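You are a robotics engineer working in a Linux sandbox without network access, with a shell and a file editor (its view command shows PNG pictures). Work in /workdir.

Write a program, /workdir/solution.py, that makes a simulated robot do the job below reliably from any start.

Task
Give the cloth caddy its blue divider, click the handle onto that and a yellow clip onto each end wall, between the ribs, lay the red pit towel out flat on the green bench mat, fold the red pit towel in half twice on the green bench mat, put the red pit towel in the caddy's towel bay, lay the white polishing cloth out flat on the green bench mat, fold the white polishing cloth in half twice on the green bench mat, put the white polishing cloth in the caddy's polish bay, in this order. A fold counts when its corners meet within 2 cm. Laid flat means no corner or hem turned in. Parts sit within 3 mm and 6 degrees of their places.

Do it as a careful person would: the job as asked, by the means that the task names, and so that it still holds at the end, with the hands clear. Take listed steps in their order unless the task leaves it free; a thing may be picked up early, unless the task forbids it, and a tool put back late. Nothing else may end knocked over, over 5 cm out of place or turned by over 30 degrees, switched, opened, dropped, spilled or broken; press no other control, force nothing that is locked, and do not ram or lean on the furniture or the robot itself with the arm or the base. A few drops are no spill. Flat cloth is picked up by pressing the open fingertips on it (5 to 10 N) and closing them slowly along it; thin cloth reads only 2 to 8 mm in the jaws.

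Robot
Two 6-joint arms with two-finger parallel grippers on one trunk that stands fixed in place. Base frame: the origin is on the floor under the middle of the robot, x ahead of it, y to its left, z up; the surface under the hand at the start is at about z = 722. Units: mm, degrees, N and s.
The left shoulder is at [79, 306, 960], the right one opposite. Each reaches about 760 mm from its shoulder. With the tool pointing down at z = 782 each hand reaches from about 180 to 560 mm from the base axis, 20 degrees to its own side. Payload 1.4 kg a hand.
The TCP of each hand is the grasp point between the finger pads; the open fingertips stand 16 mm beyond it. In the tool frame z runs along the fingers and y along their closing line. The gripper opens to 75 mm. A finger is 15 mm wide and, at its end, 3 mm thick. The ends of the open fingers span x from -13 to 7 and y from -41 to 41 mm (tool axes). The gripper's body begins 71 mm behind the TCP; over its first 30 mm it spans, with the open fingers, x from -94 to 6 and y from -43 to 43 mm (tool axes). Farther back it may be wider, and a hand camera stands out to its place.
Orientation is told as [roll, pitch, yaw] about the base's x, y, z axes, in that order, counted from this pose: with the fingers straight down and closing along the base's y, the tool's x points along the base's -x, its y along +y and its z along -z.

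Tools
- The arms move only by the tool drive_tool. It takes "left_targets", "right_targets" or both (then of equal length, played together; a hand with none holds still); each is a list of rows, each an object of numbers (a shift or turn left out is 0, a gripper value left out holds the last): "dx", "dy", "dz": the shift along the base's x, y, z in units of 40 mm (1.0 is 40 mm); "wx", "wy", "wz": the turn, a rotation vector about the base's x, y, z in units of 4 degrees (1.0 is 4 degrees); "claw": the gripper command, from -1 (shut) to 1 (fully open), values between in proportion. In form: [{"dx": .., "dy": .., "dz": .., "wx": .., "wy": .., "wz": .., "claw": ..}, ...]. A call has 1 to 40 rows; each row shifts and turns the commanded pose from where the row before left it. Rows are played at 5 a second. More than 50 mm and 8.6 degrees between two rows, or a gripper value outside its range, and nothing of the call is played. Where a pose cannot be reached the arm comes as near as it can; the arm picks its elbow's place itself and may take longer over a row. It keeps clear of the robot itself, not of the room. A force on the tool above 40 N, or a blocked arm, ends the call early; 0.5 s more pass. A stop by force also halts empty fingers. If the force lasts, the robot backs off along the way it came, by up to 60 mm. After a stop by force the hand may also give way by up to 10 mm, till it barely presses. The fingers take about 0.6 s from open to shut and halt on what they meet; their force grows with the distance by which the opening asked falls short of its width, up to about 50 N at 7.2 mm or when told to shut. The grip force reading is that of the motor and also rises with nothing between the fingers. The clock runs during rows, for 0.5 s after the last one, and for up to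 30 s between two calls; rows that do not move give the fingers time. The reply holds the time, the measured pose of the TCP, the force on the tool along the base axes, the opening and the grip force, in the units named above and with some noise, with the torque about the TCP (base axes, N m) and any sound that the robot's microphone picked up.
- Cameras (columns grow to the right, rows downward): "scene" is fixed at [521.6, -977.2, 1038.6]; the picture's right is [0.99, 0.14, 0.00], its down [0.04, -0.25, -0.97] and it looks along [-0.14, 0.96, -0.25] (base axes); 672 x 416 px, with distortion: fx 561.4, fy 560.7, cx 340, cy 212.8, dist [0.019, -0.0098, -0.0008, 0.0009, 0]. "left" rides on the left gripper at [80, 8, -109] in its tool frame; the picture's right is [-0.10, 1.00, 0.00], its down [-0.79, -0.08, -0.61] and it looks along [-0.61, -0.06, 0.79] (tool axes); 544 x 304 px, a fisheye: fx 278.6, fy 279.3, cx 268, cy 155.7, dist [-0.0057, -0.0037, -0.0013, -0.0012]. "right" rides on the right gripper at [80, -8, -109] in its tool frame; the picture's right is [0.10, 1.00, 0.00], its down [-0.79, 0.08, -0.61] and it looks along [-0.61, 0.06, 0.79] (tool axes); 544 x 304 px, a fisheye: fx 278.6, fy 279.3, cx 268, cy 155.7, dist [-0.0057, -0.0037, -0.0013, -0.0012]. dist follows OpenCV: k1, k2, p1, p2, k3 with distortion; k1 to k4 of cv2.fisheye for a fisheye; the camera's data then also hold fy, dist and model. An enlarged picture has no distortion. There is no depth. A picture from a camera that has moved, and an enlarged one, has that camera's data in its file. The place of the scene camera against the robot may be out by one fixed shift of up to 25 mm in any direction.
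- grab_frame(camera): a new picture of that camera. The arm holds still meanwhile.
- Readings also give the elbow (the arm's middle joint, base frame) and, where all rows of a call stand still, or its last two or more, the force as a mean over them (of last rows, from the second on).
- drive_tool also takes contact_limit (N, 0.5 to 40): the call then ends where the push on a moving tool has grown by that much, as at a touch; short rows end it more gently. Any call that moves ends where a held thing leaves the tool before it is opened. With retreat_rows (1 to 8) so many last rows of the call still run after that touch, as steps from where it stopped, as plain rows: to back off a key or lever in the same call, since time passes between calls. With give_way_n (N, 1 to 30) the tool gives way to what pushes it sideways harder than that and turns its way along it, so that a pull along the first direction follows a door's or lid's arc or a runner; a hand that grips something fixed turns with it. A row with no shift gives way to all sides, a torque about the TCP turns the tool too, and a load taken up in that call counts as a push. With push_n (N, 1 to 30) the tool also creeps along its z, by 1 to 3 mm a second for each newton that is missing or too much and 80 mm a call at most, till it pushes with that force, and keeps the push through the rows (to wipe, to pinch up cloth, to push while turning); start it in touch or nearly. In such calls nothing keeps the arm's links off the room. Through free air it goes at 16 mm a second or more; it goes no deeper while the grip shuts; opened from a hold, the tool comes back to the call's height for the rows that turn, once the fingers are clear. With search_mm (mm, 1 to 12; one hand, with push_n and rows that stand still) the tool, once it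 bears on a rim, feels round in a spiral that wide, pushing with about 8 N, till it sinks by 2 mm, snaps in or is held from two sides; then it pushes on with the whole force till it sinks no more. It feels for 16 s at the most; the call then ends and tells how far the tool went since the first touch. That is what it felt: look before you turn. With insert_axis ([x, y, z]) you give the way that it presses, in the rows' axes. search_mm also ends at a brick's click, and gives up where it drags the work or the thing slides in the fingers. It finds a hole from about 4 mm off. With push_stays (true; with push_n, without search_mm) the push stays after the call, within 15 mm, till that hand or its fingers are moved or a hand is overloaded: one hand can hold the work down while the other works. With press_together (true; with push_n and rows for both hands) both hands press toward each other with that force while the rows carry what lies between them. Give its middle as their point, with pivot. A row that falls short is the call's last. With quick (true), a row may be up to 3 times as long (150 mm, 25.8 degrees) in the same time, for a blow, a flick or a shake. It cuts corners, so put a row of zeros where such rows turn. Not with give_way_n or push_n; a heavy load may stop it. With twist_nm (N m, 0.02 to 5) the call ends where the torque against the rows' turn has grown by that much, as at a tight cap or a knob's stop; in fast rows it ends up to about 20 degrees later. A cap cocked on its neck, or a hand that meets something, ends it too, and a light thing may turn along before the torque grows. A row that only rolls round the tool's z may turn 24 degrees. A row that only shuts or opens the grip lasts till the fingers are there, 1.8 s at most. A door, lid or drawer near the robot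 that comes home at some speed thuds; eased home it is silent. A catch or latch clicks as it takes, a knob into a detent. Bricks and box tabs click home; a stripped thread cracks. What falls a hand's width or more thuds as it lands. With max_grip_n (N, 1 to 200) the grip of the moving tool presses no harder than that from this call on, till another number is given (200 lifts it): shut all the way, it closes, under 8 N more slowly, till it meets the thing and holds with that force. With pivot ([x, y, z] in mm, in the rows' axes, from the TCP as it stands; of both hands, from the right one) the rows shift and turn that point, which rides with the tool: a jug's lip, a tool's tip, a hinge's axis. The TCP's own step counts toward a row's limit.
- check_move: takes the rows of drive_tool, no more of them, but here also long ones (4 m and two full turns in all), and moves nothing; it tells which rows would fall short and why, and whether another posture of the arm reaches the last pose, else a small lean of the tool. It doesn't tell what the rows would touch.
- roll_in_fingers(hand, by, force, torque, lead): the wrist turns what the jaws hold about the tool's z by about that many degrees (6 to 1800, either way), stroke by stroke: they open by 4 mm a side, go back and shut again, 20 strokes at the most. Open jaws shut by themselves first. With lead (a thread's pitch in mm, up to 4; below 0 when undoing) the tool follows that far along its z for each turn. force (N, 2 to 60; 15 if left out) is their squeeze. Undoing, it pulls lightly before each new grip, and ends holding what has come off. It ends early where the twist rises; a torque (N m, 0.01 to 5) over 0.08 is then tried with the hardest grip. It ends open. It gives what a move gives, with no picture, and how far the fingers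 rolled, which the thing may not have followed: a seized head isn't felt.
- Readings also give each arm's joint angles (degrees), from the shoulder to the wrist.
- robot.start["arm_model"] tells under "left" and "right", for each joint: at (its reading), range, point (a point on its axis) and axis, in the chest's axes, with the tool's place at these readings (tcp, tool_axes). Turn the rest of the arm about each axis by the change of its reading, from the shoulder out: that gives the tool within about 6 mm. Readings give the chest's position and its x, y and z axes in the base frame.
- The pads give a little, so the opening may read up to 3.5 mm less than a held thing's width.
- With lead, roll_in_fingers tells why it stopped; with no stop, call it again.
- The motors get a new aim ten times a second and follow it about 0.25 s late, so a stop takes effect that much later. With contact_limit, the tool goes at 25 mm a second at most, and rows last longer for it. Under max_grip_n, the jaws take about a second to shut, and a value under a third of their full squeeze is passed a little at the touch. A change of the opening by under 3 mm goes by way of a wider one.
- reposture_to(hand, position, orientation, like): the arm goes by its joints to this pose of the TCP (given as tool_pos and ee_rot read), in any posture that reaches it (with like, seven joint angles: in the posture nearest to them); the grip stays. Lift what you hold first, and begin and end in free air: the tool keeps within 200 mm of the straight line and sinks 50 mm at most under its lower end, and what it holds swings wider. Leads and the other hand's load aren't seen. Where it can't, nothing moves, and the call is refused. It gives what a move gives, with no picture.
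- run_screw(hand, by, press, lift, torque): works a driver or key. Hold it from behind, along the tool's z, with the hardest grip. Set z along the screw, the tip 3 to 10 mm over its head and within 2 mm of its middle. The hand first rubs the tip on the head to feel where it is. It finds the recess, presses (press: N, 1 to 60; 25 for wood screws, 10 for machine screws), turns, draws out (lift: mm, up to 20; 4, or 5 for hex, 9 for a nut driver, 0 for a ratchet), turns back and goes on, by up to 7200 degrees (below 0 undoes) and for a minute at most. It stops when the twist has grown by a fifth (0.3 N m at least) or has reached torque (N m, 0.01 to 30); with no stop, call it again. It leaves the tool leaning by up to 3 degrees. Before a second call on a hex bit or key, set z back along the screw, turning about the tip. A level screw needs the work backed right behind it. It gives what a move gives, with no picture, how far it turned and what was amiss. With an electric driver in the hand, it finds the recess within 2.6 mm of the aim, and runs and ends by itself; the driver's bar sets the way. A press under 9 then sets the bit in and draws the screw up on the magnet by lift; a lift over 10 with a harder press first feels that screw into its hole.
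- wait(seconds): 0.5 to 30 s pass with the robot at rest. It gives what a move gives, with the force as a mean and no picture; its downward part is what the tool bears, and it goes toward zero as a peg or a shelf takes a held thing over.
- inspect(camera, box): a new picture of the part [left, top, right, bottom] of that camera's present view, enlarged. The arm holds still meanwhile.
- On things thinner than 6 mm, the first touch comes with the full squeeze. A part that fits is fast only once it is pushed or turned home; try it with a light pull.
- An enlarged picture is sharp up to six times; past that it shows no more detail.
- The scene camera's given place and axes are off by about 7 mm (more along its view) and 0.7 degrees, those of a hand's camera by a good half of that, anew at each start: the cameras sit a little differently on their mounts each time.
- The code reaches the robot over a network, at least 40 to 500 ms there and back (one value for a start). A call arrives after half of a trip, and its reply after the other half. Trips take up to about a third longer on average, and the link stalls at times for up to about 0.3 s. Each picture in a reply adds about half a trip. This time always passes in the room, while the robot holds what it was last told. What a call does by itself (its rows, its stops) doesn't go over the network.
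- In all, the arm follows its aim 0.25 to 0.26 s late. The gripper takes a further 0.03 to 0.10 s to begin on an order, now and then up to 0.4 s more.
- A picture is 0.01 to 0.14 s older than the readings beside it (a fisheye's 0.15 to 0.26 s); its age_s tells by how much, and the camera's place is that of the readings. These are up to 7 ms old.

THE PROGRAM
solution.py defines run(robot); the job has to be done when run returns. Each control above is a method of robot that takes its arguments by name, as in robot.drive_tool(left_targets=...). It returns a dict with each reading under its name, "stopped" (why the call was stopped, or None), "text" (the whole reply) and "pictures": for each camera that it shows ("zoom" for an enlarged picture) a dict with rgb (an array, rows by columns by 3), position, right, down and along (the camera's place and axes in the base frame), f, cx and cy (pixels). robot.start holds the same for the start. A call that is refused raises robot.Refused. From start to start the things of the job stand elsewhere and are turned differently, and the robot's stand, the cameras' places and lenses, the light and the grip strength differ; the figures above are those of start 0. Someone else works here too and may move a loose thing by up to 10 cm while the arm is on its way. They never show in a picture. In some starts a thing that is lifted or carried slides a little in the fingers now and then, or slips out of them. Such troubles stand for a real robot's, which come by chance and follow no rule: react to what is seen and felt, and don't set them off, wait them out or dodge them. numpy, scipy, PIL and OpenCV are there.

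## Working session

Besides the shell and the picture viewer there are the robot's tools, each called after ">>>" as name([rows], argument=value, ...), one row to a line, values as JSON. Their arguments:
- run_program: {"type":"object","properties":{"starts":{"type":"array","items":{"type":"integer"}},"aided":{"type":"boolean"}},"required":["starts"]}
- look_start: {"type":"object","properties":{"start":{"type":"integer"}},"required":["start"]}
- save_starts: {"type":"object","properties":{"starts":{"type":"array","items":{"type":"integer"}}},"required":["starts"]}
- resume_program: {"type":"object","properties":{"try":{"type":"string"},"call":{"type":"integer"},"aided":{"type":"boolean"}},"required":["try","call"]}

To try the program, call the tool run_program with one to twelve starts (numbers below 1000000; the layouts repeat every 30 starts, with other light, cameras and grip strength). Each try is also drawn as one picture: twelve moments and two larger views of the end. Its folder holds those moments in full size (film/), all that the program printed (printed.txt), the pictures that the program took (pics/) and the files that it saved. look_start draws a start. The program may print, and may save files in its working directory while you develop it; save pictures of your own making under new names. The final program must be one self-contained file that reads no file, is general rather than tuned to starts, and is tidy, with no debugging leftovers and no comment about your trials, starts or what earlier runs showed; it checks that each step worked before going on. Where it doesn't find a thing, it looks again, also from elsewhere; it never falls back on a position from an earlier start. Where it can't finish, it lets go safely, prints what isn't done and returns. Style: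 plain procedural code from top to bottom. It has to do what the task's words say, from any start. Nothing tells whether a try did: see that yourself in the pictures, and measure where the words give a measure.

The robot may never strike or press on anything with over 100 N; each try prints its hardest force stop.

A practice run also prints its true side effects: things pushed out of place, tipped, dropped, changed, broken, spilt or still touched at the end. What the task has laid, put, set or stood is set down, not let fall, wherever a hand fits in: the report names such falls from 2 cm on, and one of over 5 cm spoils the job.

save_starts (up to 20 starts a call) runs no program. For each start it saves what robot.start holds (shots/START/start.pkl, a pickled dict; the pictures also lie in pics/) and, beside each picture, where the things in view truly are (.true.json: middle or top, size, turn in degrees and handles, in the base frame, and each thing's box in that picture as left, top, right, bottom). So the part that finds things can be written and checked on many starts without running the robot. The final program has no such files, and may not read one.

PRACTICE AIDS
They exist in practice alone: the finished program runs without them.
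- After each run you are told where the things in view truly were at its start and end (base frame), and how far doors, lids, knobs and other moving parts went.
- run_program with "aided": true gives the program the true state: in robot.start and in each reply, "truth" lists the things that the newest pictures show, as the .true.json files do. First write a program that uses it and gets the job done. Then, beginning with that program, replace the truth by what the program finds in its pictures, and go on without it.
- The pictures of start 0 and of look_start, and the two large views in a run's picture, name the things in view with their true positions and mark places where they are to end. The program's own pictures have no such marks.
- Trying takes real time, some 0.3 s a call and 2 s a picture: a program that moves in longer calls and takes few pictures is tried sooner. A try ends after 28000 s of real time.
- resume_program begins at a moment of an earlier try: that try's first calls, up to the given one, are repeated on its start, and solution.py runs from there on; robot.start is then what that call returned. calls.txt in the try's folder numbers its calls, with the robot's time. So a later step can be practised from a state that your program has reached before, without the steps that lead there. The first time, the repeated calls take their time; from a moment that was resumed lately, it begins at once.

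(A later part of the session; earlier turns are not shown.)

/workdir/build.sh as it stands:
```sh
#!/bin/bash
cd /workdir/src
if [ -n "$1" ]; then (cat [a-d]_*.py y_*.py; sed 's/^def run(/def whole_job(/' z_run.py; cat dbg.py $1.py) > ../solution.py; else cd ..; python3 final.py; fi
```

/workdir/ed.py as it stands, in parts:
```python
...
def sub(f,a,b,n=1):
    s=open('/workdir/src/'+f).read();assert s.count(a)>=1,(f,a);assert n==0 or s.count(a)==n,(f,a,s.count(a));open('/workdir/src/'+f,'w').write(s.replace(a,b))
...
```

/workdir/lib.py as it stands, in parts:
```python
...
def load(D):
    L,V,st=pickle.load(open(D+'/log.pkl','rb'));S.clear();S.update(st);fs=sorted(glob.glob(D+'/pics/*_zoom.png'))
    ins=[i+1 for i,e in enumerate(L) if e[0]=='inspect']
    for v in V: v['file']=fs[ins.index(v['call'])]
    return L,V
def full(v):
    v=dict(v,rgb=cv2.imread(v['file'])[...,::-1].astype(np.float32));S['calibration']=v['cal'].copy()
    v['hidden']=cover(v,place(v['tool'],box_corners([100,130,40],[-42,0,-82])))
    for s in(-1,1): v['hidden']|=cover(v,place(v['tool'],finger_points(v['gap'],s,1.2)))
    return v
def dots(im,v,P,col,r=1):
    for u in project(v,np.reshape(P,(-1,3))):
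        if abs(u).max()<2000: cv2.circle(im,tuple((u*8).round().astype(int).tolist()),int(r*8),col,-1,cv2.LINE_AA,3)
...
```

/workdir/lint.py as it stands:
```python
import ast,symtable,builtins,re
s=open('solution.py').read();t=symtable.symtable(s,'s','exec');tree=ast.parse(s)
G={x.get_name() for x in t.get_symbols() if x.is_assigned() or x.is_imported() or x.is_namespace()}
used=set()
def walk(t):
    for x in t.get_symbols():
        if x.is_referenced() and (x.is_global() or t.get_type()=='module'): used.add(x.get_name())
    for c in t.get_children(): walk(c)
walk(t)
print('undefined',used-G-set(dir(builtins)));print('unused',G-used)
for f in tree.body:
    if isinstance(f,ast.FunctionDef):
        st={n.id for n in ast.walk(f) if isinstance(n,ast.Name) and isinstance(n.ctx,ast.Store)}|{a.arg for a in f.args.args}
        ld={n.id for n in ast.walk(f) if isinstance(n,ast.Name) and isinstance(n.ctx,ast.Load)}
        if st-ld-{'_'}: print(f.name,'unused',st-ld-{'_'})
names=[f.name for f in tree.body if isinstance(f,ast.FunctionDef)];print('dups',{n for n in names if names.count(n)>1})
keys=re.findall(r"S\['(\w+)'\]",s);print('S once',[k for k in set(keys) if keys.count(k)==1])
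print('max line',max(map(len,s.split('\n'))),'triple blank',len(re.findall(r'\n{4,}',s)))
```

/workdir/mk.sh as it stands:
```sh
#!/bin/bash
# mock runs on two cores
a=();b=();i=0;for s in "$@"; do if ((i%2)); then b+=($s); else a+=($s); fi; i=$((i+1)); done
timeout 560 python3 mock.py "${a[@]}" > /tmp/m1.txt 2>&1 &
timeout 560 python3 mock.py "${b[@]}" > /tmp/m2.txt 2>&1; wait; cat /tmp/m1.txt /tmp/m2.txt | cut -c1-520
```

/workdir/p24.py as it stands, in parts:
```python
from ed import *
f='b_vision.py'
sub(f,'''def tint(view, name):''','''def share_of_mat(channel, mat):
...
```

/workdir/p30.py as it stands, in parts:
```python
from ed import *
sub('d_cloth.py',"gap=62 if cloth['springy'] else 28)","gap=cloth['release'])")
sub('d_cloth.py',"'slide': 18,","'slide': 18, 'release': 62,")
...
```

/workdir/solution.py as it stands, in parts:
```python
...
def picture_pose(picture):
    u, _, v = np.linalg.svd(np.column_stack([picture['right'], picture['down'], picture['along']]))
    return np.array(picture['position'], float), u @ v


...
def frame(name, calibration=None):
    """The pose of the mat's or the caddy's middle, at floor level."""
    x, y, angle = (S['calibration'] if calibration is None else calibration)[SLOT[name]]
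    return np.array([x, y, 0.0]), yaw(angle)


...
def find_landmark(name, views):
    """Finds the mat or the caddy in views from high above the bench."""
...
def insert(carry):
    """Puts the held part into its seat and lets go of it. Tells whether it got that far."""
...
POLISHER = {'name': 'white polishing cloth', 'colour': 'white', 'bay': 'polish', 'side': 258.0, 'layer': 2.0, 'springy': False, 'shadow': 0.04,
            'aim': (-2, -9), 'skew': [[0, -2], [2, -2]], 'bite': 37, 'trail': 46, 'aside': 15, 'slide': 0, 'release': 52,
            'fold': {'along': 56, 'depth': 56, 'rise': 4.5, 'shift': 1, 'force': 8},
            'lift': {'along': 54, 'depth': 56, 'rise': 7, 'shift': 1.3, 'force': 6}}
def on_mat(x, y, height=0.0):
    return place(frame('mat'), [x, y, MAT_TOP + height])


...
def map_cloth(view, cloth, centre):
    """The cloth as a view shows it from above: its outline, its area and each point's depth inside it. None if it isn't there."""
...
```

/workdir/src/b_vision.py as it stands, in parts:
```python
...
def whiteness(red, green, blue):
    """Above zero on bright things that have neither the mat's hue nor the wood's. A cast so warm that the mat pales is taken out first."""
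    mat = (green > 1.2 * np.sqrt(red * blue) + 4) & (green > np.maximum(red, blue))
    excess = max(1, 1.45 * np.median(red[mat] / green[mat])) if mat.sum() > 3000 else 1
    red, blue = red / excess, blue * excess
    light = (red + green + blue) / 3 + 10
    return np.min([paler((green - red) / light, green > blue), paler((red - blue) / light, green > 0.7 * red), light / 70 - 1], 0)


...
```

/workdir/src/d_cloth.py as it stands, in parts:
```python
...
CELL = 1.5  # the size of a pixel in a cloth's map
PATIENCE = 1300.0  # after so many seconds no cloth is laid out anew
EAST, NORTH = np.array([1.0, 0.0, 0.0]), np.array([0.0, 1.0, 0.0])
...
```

View /tmp/w305.png

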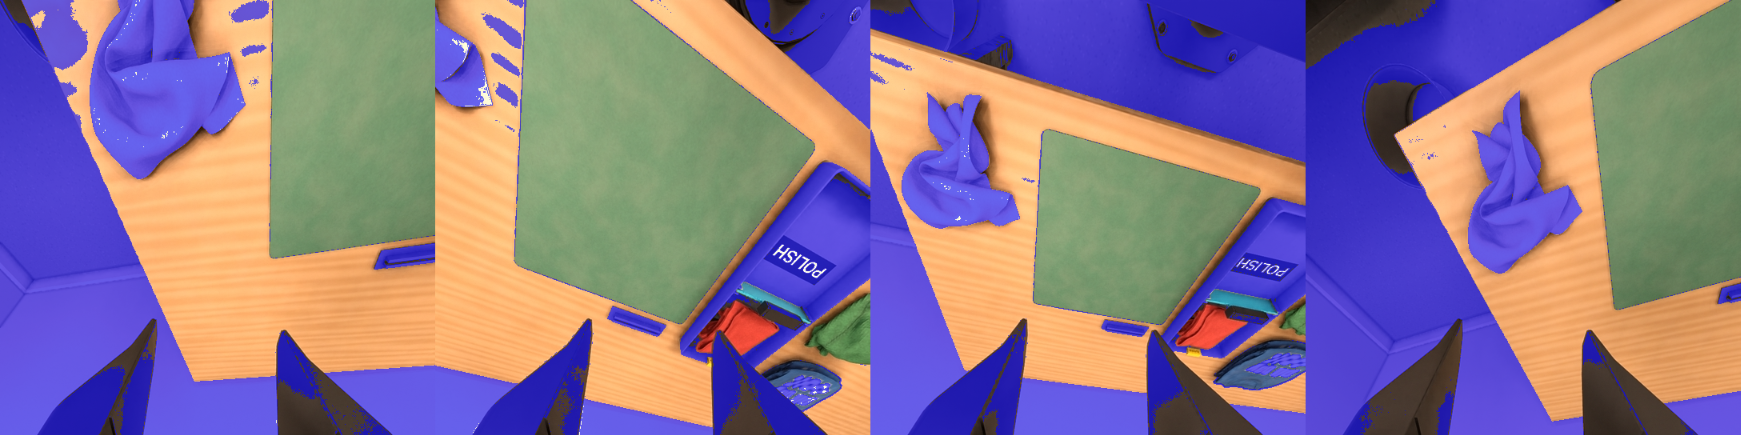

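View /tmp/m313.png

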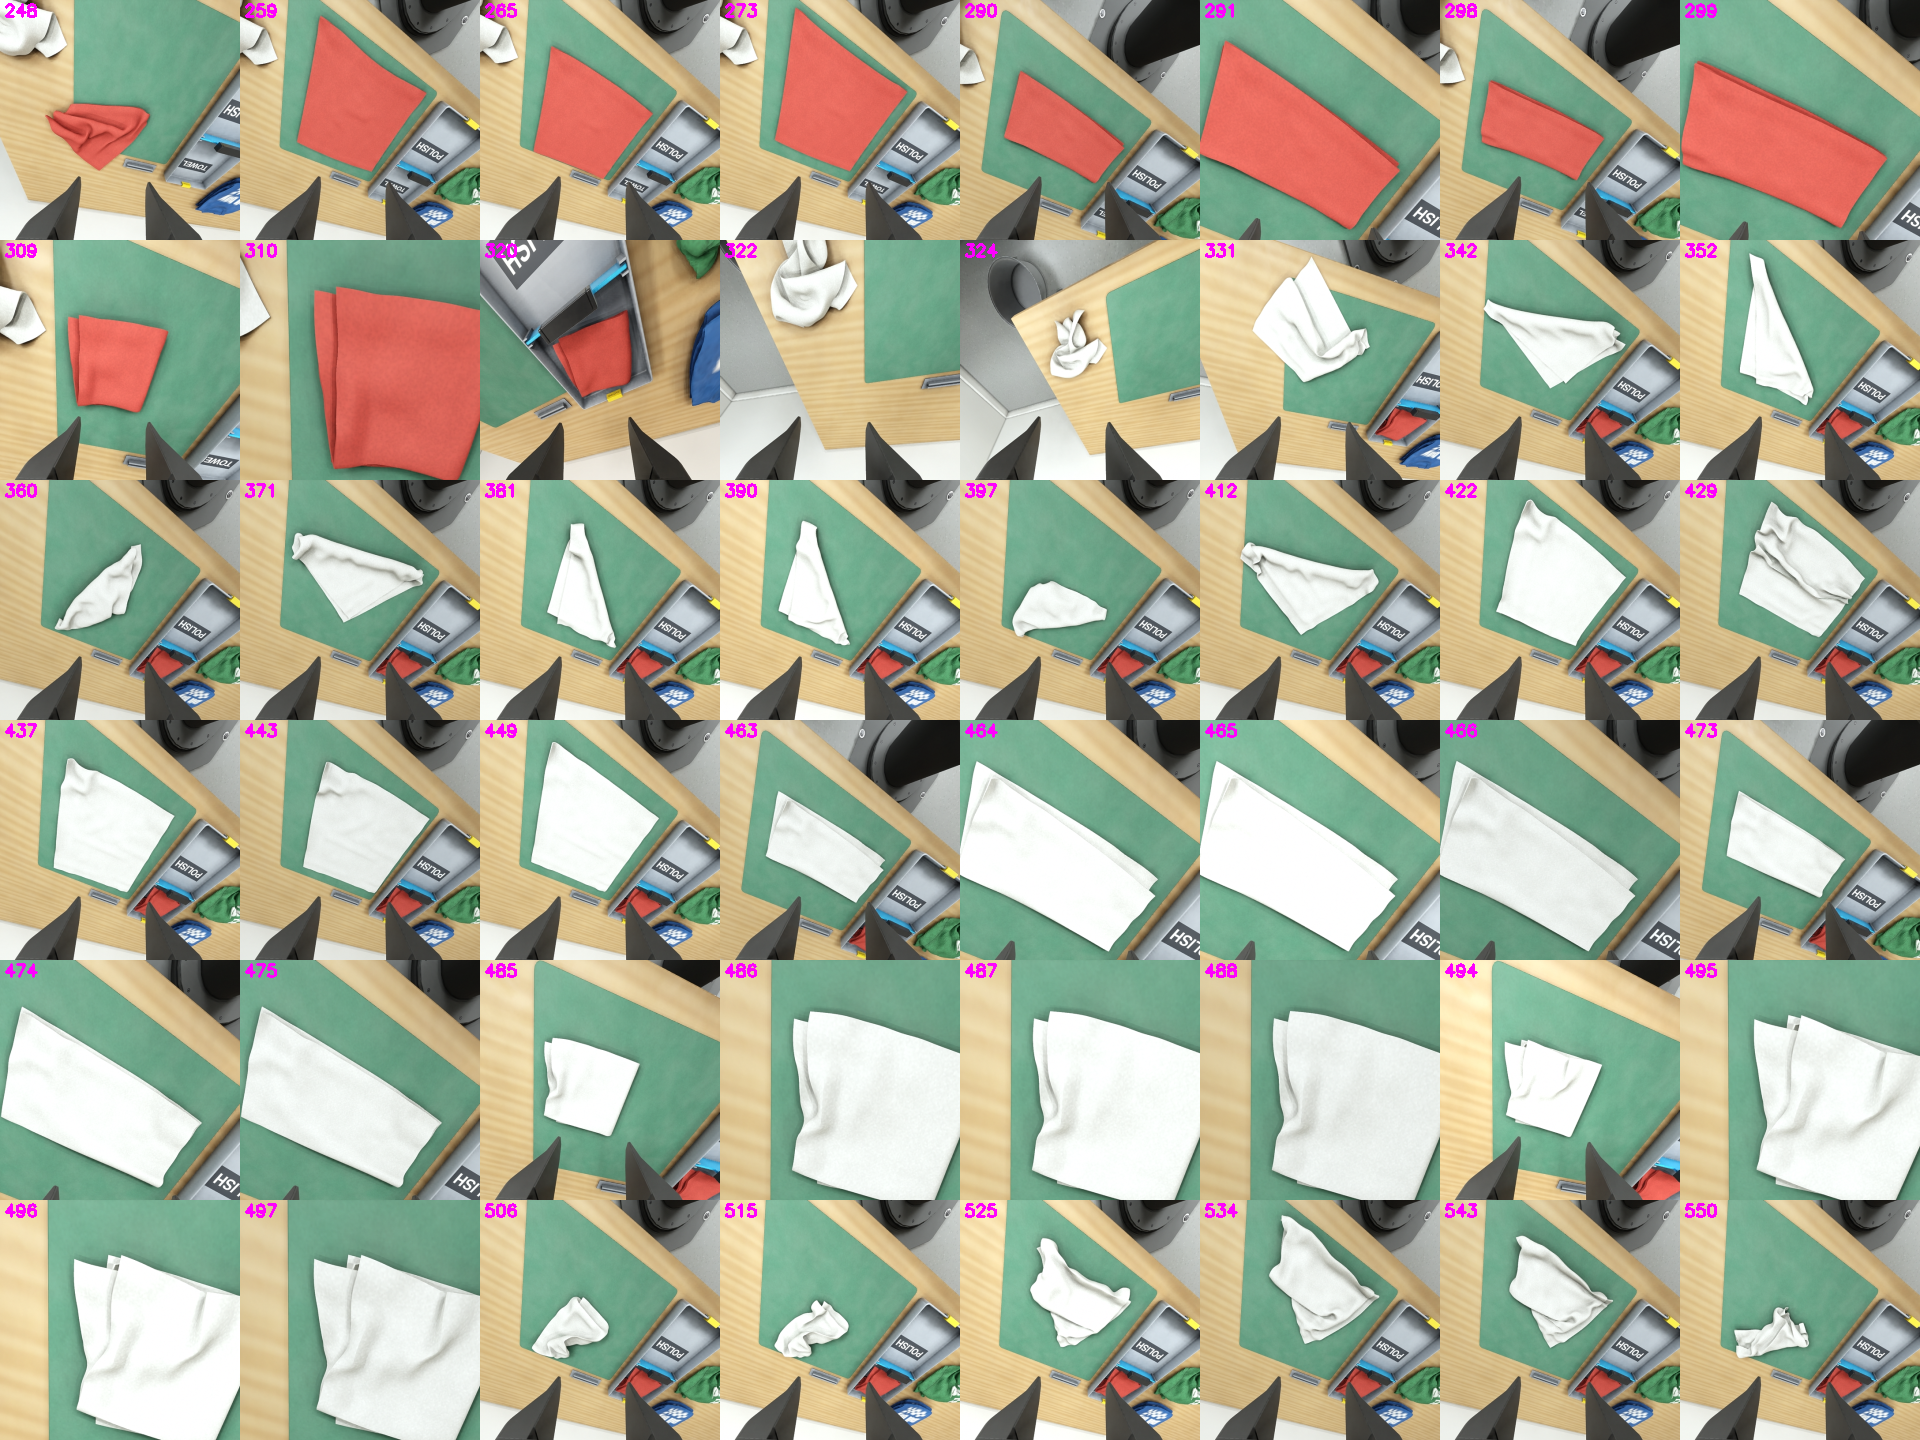

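```bash
cd /workdir && python3 - <<'E'
from ed import *
sub('b_vision.py','max(1, 1.45 * np.median','max(1, 1.37 * np.median')
sub('b_vision.py','red, blue = red / excess, blue * excess','red, blue = np.where(red > 252, red, red / excess), blue * excess')
sub('d_cloth.py','PATIENCE = 1300.0','PATIENCE = 4000.0')
E
sed -i 's/e=1.45/e=1.37/' /tmp/w2.py; timeout 100 python3 /tmp/w2.py | cut -c1-330; sed -n 755,790p src/d_cloth.py; for d in runs/031_*; do echo $d $(tail -1 $d/calls.txt); done
```

```text
runs/028_start246 1 [('505', 1.0, 2)]
runs/029_start179 3 [('046', 1.0, 1), ('060', 1.0, 31), ('092', 1.0, 9)]
runs/031_start305 18 [('249', 1.12, 110498), ('257', 1.12, 81363), ('275', 1.12, 90690), ('276', 1.13, 3828), ('282', 1.12, 91166), ('283', 1.13, 3354), ('293', 1.12, 6031), ('294', 1.14, 1589), ('305', 1.12, 127153), ('307', 1.11, 121232), ('309', 1.12, 56967), ('311', 1.11, 139752), ('313', 1.11, 85383), ('316', 1.11, 123683)]
runs/031_start308 4 [('325', 1.01, 24), ('379', 1.0, 6), ('385', 1.0, 7), ('428', 1.01, 26)]
1331
float32
float32
float32
float32
    """Works on the cloth until it lies open and flat on the mat. Gives its map."""
    suspicion, tidied, efforts, stalled, before = np.zeros(4), 0, 0, 0, 0
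    for _ in range(26):
        if lies_flat(cloth, shape, efforts):
            if misplacement(shape) is None:
                return shape
            pull_out(cloth, shape, misplacement(shape), 0)
            shape = see_cloth(cloth, work_spot())
            continue
        note_attempt(_, shape)
        if S['reply']['time_s'] > PATIENCE:
            raise RuntimeError('the job has taken too long')
        if tidied < 3 + (shape['open'] > 0.95) and nearly_flat(cloth, shape):
            shape, tidied, efforts = tidy(cloth, shape, suspicion), tidied + 1, efforts + 1
            continue
        stalled = stalled + (1 if shape['open'] < 0.62 else 0.7) if shape['open'] < min(before + 0.06, 0.85) else 0
        tidied, before, near = 0, shape['open'], work_spot()
        pinches = stalled < 2 and choose_corners(cloth, shape)
        if pinches:
            suspicion = 8.0 * (np.arange(4) == spread(cloth, shape, pinches))
        elif length(shape['middle'] - work_spot()) > 210:
            pull_in(cloth, shape)
            near, before = (2 * near + shape['middle']) / 3, 0
        else:
            drag_out(cloth, shape)
            before = 0
        shape = see_cloth(cloth, near)
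    raise RuntimeError(f"the {cloth['name']} would not lie flat")


# ---------------------------------------------------------------- folding and stowing

def top_pinches(hand, point, jaws, inward):
    """The ways to pinch up a ridge at a point, with the jaws closing about along a line. A leaning hand reaches in farther."""
    found = []
    for off in range(-20, 21, 10):
runs/031_start304 419 1007.1 s drive_tool
runs/031_start305 274 579.7 s drive_tool
runs/031_start308 388 825.1 s drive_tool
runs/031_start311 385 932.9 s drive_tool
runs/031_start313 493 1310.3 s drive_tool
runs/031_start318 501 1140.1 s drive_tool
runs/031_start319 491 1151.3 s drive_tool
runs/031_start322 417 846.0 s drive_tool
runs/031_start323 379 781.8 s drive_tool
runs/031_start324 483 1025.4 s drive_tool
runs/031_start325 447 916.7 s drive_tool
runs/031_start329 413 913.2 s drive_tool
```

View /tmp/w305.png

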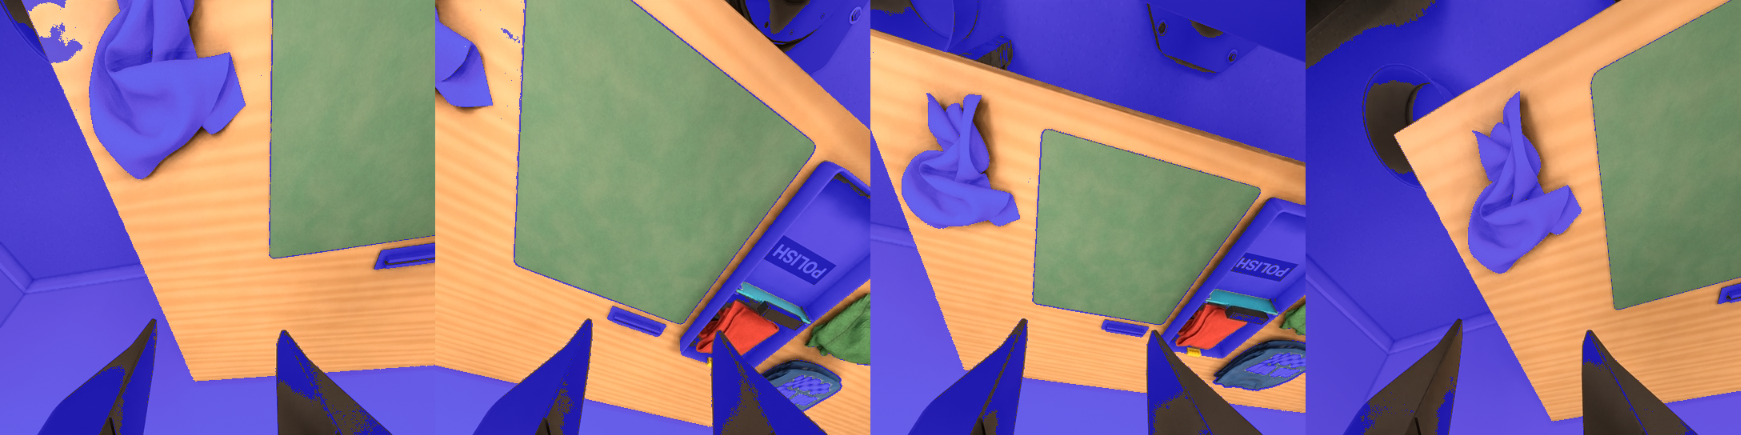

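```bash
cd /workdir && ls runs/031_start305 && cat > /tmp/w3.py <<'E'
import sys; sys.path.insert(0,'/workdir')
from lib import *
L,V=load('runs/030_start151')
def view_of(f):
    j=json.load(open(f'runs/031_start305/pics/{f}_zoom.json'))
    rgb=cv2.imread(f'runs/031_start305/pics/{f}_zoom.png')[...,::-1].astype(np.float32)
    return {'rgb':rgb,'hidden':np.zeros(rgb.shape[:2],bool),'camera':picture_pose(j),'f':j['f'],'centre':np.array([j['cx'],j['cy']])}
print('mat',find_landmark('mat',[view_of('311')]),frame('mat')[0],frame('caddy')[0])
out=[]
for f in ['305','311','316']:
    v=view_of(f); sh=map_cloth(v,POLISHER,on_mat(-20,-270,2))
    print(f,None if sh is None else (sh['middle'],round(sh['open'],2),sh['whole']))
    im=np.uint8(v['rgb'][...,::-1]).copy()
    if sh: dots(im,v,sh['outline'],(255,0,0),1)
    out.append(im)
cv2.imwrite('/tmp/w305.png',np.hstack(out))
E
python3 /tmp/w3.py; ./build.sh; python3 lint.py; diff solution_031.py solution.py; timeout 100 ./mk.sh 240 | tail -3
```

```text
calls.txt
film
film.png
pics
printed.txt
solution.py
mat True [ 430.0 -185.0    0.0] [408.8  43.8   0.0]
305 (array([ 376.9, -470.4,  726.0]), np.float64(0.23), np.False_)
311 (array([ 370.9, -470.2,  726.0]), np.float64(0.28), np.True_)
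316 (array([ 556.6, -635.9,  726.0]), np.float64(0.81), np.True_)
undefined set()
unused {'run'}
dups set()
S once []
max line 163 triple blank 0
549a550,558
> def whiteness(red, green, blue):
>     """Above zero on bright things that have neither the mat's hue nor the wood's. A cast so warm that the mat pales is taken out first."""
>     mat = (green > 1.2 * np.sqrt(red * blue) + 4) & (green > np.maximum(red, blue))
>     excess = max(1, 1.37 * np.median(red[mat] / green[mat])) if mat.sum() > 3000 else 1
>     red, blue = np.where(red > 252, red, red / excess), blue * excess
>     light = (red + green + blue) / 3 + 10
>     return np.min([paler((green - red) / light, green > blue), paler((red - blue) / light, green > 0.7 * red), light / 70 - 1], 0)
> 
> 
572c581
<              'white': lambda: np.min([paler((green - red) / light, green > blue), paler((red - blue) / light, green > 0.7 * red), light / 70 - 1], 0)}[name]()
---
>              'white': lambda: whiteness(red, green, blue)}[name]()
1481c1490
< PATIENCE = 1300.0  # after so many seconds no cloth is laid out anew
---
> PATIENCE = 4000.0  # after so many seconds no cloth is laid out anew
Stopped: the divider does not go into its place. Not done: fit the divider; fit the handle; fit the near clip; fit the far clip; lay out, fold and stow the red pit towel; lay out, fold and stow the white polishing cloth.
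240 calls 115 sim s 172 lowest 771 cpu 4.2 [] {}
grep: log.txt: No such file or directory
```

View /tmp/w305.png

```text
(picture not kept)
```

```bash
cd /workdir && python3 - <<'E'
import cv2,numpy as np,glob
ims=[]
for D in sorted(glob.glob('runs/031_*')):
    f=sorted(glob.glob(D+'/pics/*_zoom.png'))[-1]
    ims.append(cv2.putText(cv2.resize(cv2.imread(f),(440,440),interpolation=cv2.INTER_AREA),D[-3:],(4,22),0,0.8,(255,0,255),2))
cv2.imwrite('/tmp/ends.png',np.vstack([np.hstack(ims[i:i+4]) for i in range(0,12,4)]))
E
for d in runs/031_*; do echo $d; cat $d/printed.txt; done
```

```text
runs/031_start304
The red pit towel is folded; its corners measure 14 mm apart, give or take 5.
The white polishing cloth is folded; its corners measure 15 mm apart, give or take 5.
The caddy is assembled and both cloths are in their bays.
runs/031_start305
The red pit towel is folded; its corners measure 15 mm apart, give or take 5.
Stopped: the white polishing cloth was not found. Not done: lay out, fold and stow the white polishing cloth.
runs/031_start308
The red pit towel is folded; its corners measure 20 mm apart, give or take 5.
The white polishing cloth is folded; its corners measure 17 mm apart, give or take 5.
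The caddy is assembled and both cloths are in their bays.
runs/031_start311
The red pit towel is folded; its corners measure 16 mm apart, give or take 5.
The white polishing cloth is folded; its corners measure 11 mm apart, give or take 5.
The caddy is assembled and both cloths are in their bays.
runs/031_start313
The red pit towel is folded; its corners measure 18 mm apart, give or take 5.
Stopped: the job has taken too long. Not done: lay out, fold and stow the white polishing cloth.
runs/031_start318
The red pit towel is folded; its corners measure 18 mm apart, give or take 5.
The white polishing cloth is folded; its corners measure 13 mm apart, give or take 5.
The caddy is assembled and both cloths are in their bays.
runs/031_start319
The red pit towel is folded; its corners measure 16 mm apart, give or take 5.
The white polishing cloth is folded; its corners measure 13 mm apart, give or take 5.
The caddy is assembled and both cloths are in their bays.
runs/031_start322
The red pit towel is folded; its corners measure 14 mm apart, give or take 5.
The white polishing cloth is folded; its corners measure 11 mm apart, give or take 5.
The caddy is assembled and both cloths are in their bays.
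runs/031_start323
The red pit towel is folded; its corners measure 14 mm apart, give or take 5.
The white polishing cloth is folded; its corners measure 15 mm apart, give or take 5.
The caddy is assembled and both cloths are in their bays.
runs/031_start324
The red pit towel is folded; its corners measure 11 mm apart, give or take 5.
The white polishing cloth is folded; its corners measure 16 mm apart, give or take 5.
The caddy is assembled and both cloths are in their bays.
runs/031_start325
The red pit towel is folded; its corners measure 11 mm apart, give or take 5.
The white polishing cloth is folded; its corners measure 13 mm apart, give or take 5.
The caddy is assembled and both cloths are in their bays.
runs/031_start329
The red pit towel is folded; its corners measure 16 mm apart, give or take 5.
The white polishing cloth is folded; its corners measure 13 mm apart, give or take 5.
The caddy is assembled and both cloths are in their bays.
```

View /tmp/ends.png

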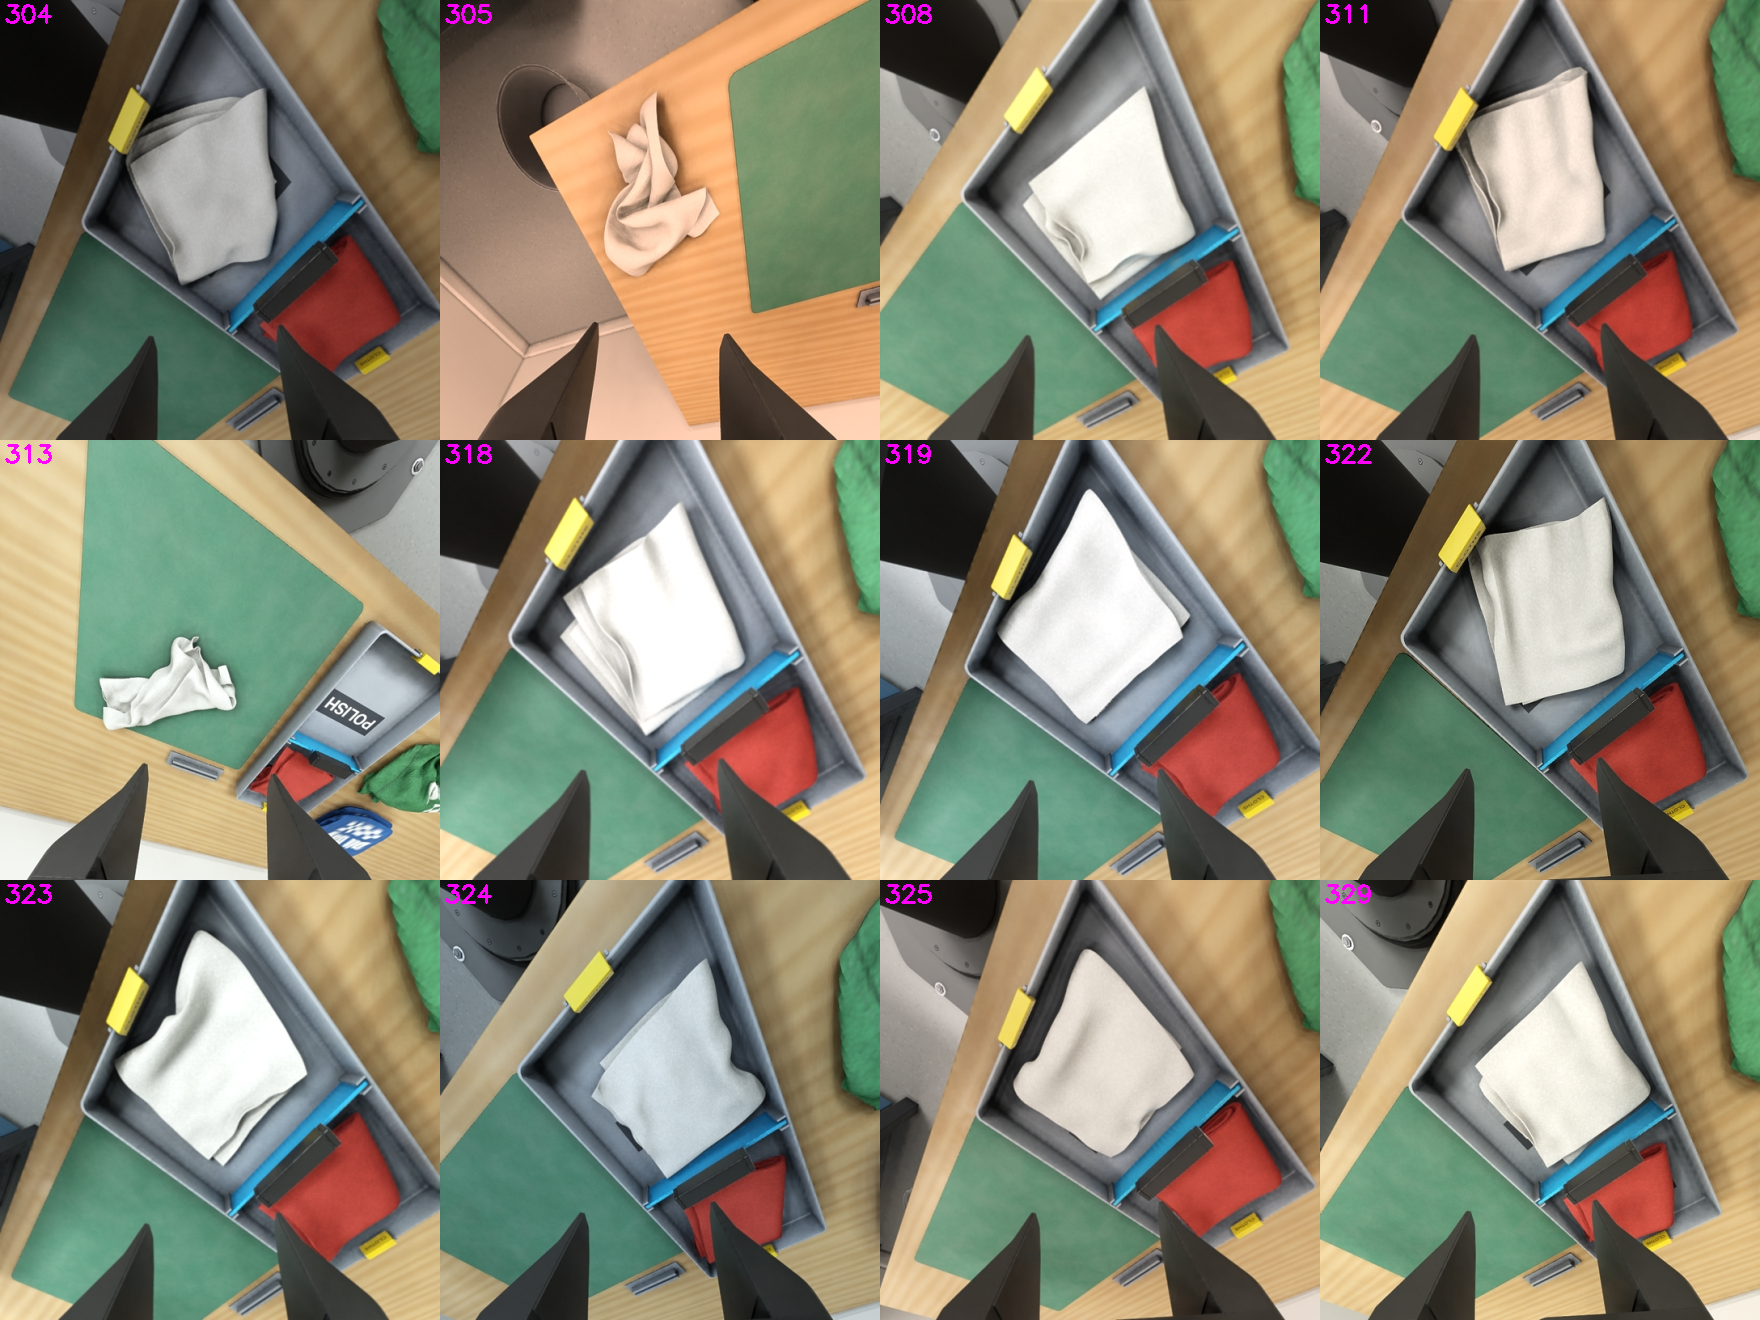

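```bash
cd /workdir && python3 - <<'E'
s=open('/tmp/w3.py').read()
s=s.replace("def view_of(f):","J=json.load(open('runs/031_start305/pics/316_zoom.json'))\nsame=[v for v in V if v['hand']=='right' and v['gap']>70 and abs(v['f']-J['f'])<12]\nHID=full(same[-1])['hidden']\ndef view_of(f):").replace("np.zeros(rgb.shape[:2],bool)","HID").replace("    if sh: dots","    cv2.drawContours(im,cv2.findContours(np.uint8(HID),0,1)[0],-1,(255,0,255))\n    if sh: dots")
open('/tmp/w3.py','w').write(s)
E
python3 /tmp/w3.py; ls runs/031_start304/film | head -20; grep -n "def note_stack" -A22 src/dbg.py; grep -h -i "stack" runs/028_start24*/printed.txt | cut -c1-220 | head -40
```

```text
mat True [ 430.0 -185.0    0.0] [408.8  43.7   0.0]
305 (array([ 376.9, -470.4,  726.0]), np.float64(0.23), np.False_)
311 (array([ 370.9, -470.2,  726.0]), np.float64(0.28), np.True_)
316 (array([ 360.9, -465.4,  726.0]), np.float64(0.27), np.True_)
00_0s.png
01_38s.png
02_78s.png
03_102s.png
04_146s.png
05_227s.png
06_315s.png
07_451s.png
08_637s.png
09_753s.png
10_888s.png
11_1007s.png
114:def note_stack(cloth,what,shape=None,points=None,gap=0,stroke=None):
115-    w=-frame('mat')[1][:,1];o=own(cloth)[V['order']];B=np.c_[w,np.cross(w,UP)];f=lambda P:''.join('(%d,%d)'%tuple(p) for p in (np.reshape(P,(-1,3))@B).round());x=[]
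116-    if what=='strip': log('===== fold2',S['reply']['time_s'],cloth['bite'],list(cloth['fold'].values()));return
117-    if shape: shape['view']['cloth']['order']=list(V['order']);x=['est %d'%gap,f(points-o[0]),'stroke',f(stroke)]
118-    log('STACK',what,'gap',round(gaps_now(cloth,2)),f(o[1:]-o[0]),'z',(o[:,2]-724).round().astype(int),TRUTH[cloth['name']][0]['lies_open'],*x)
119-if MOCK:
120-    _plan=plan
121-    def plan(hand,pose=None,claw=None,step=35,rows=None,push=None): _plan(hand,pose,claw,step,rows,None if S['held'] else push)
```

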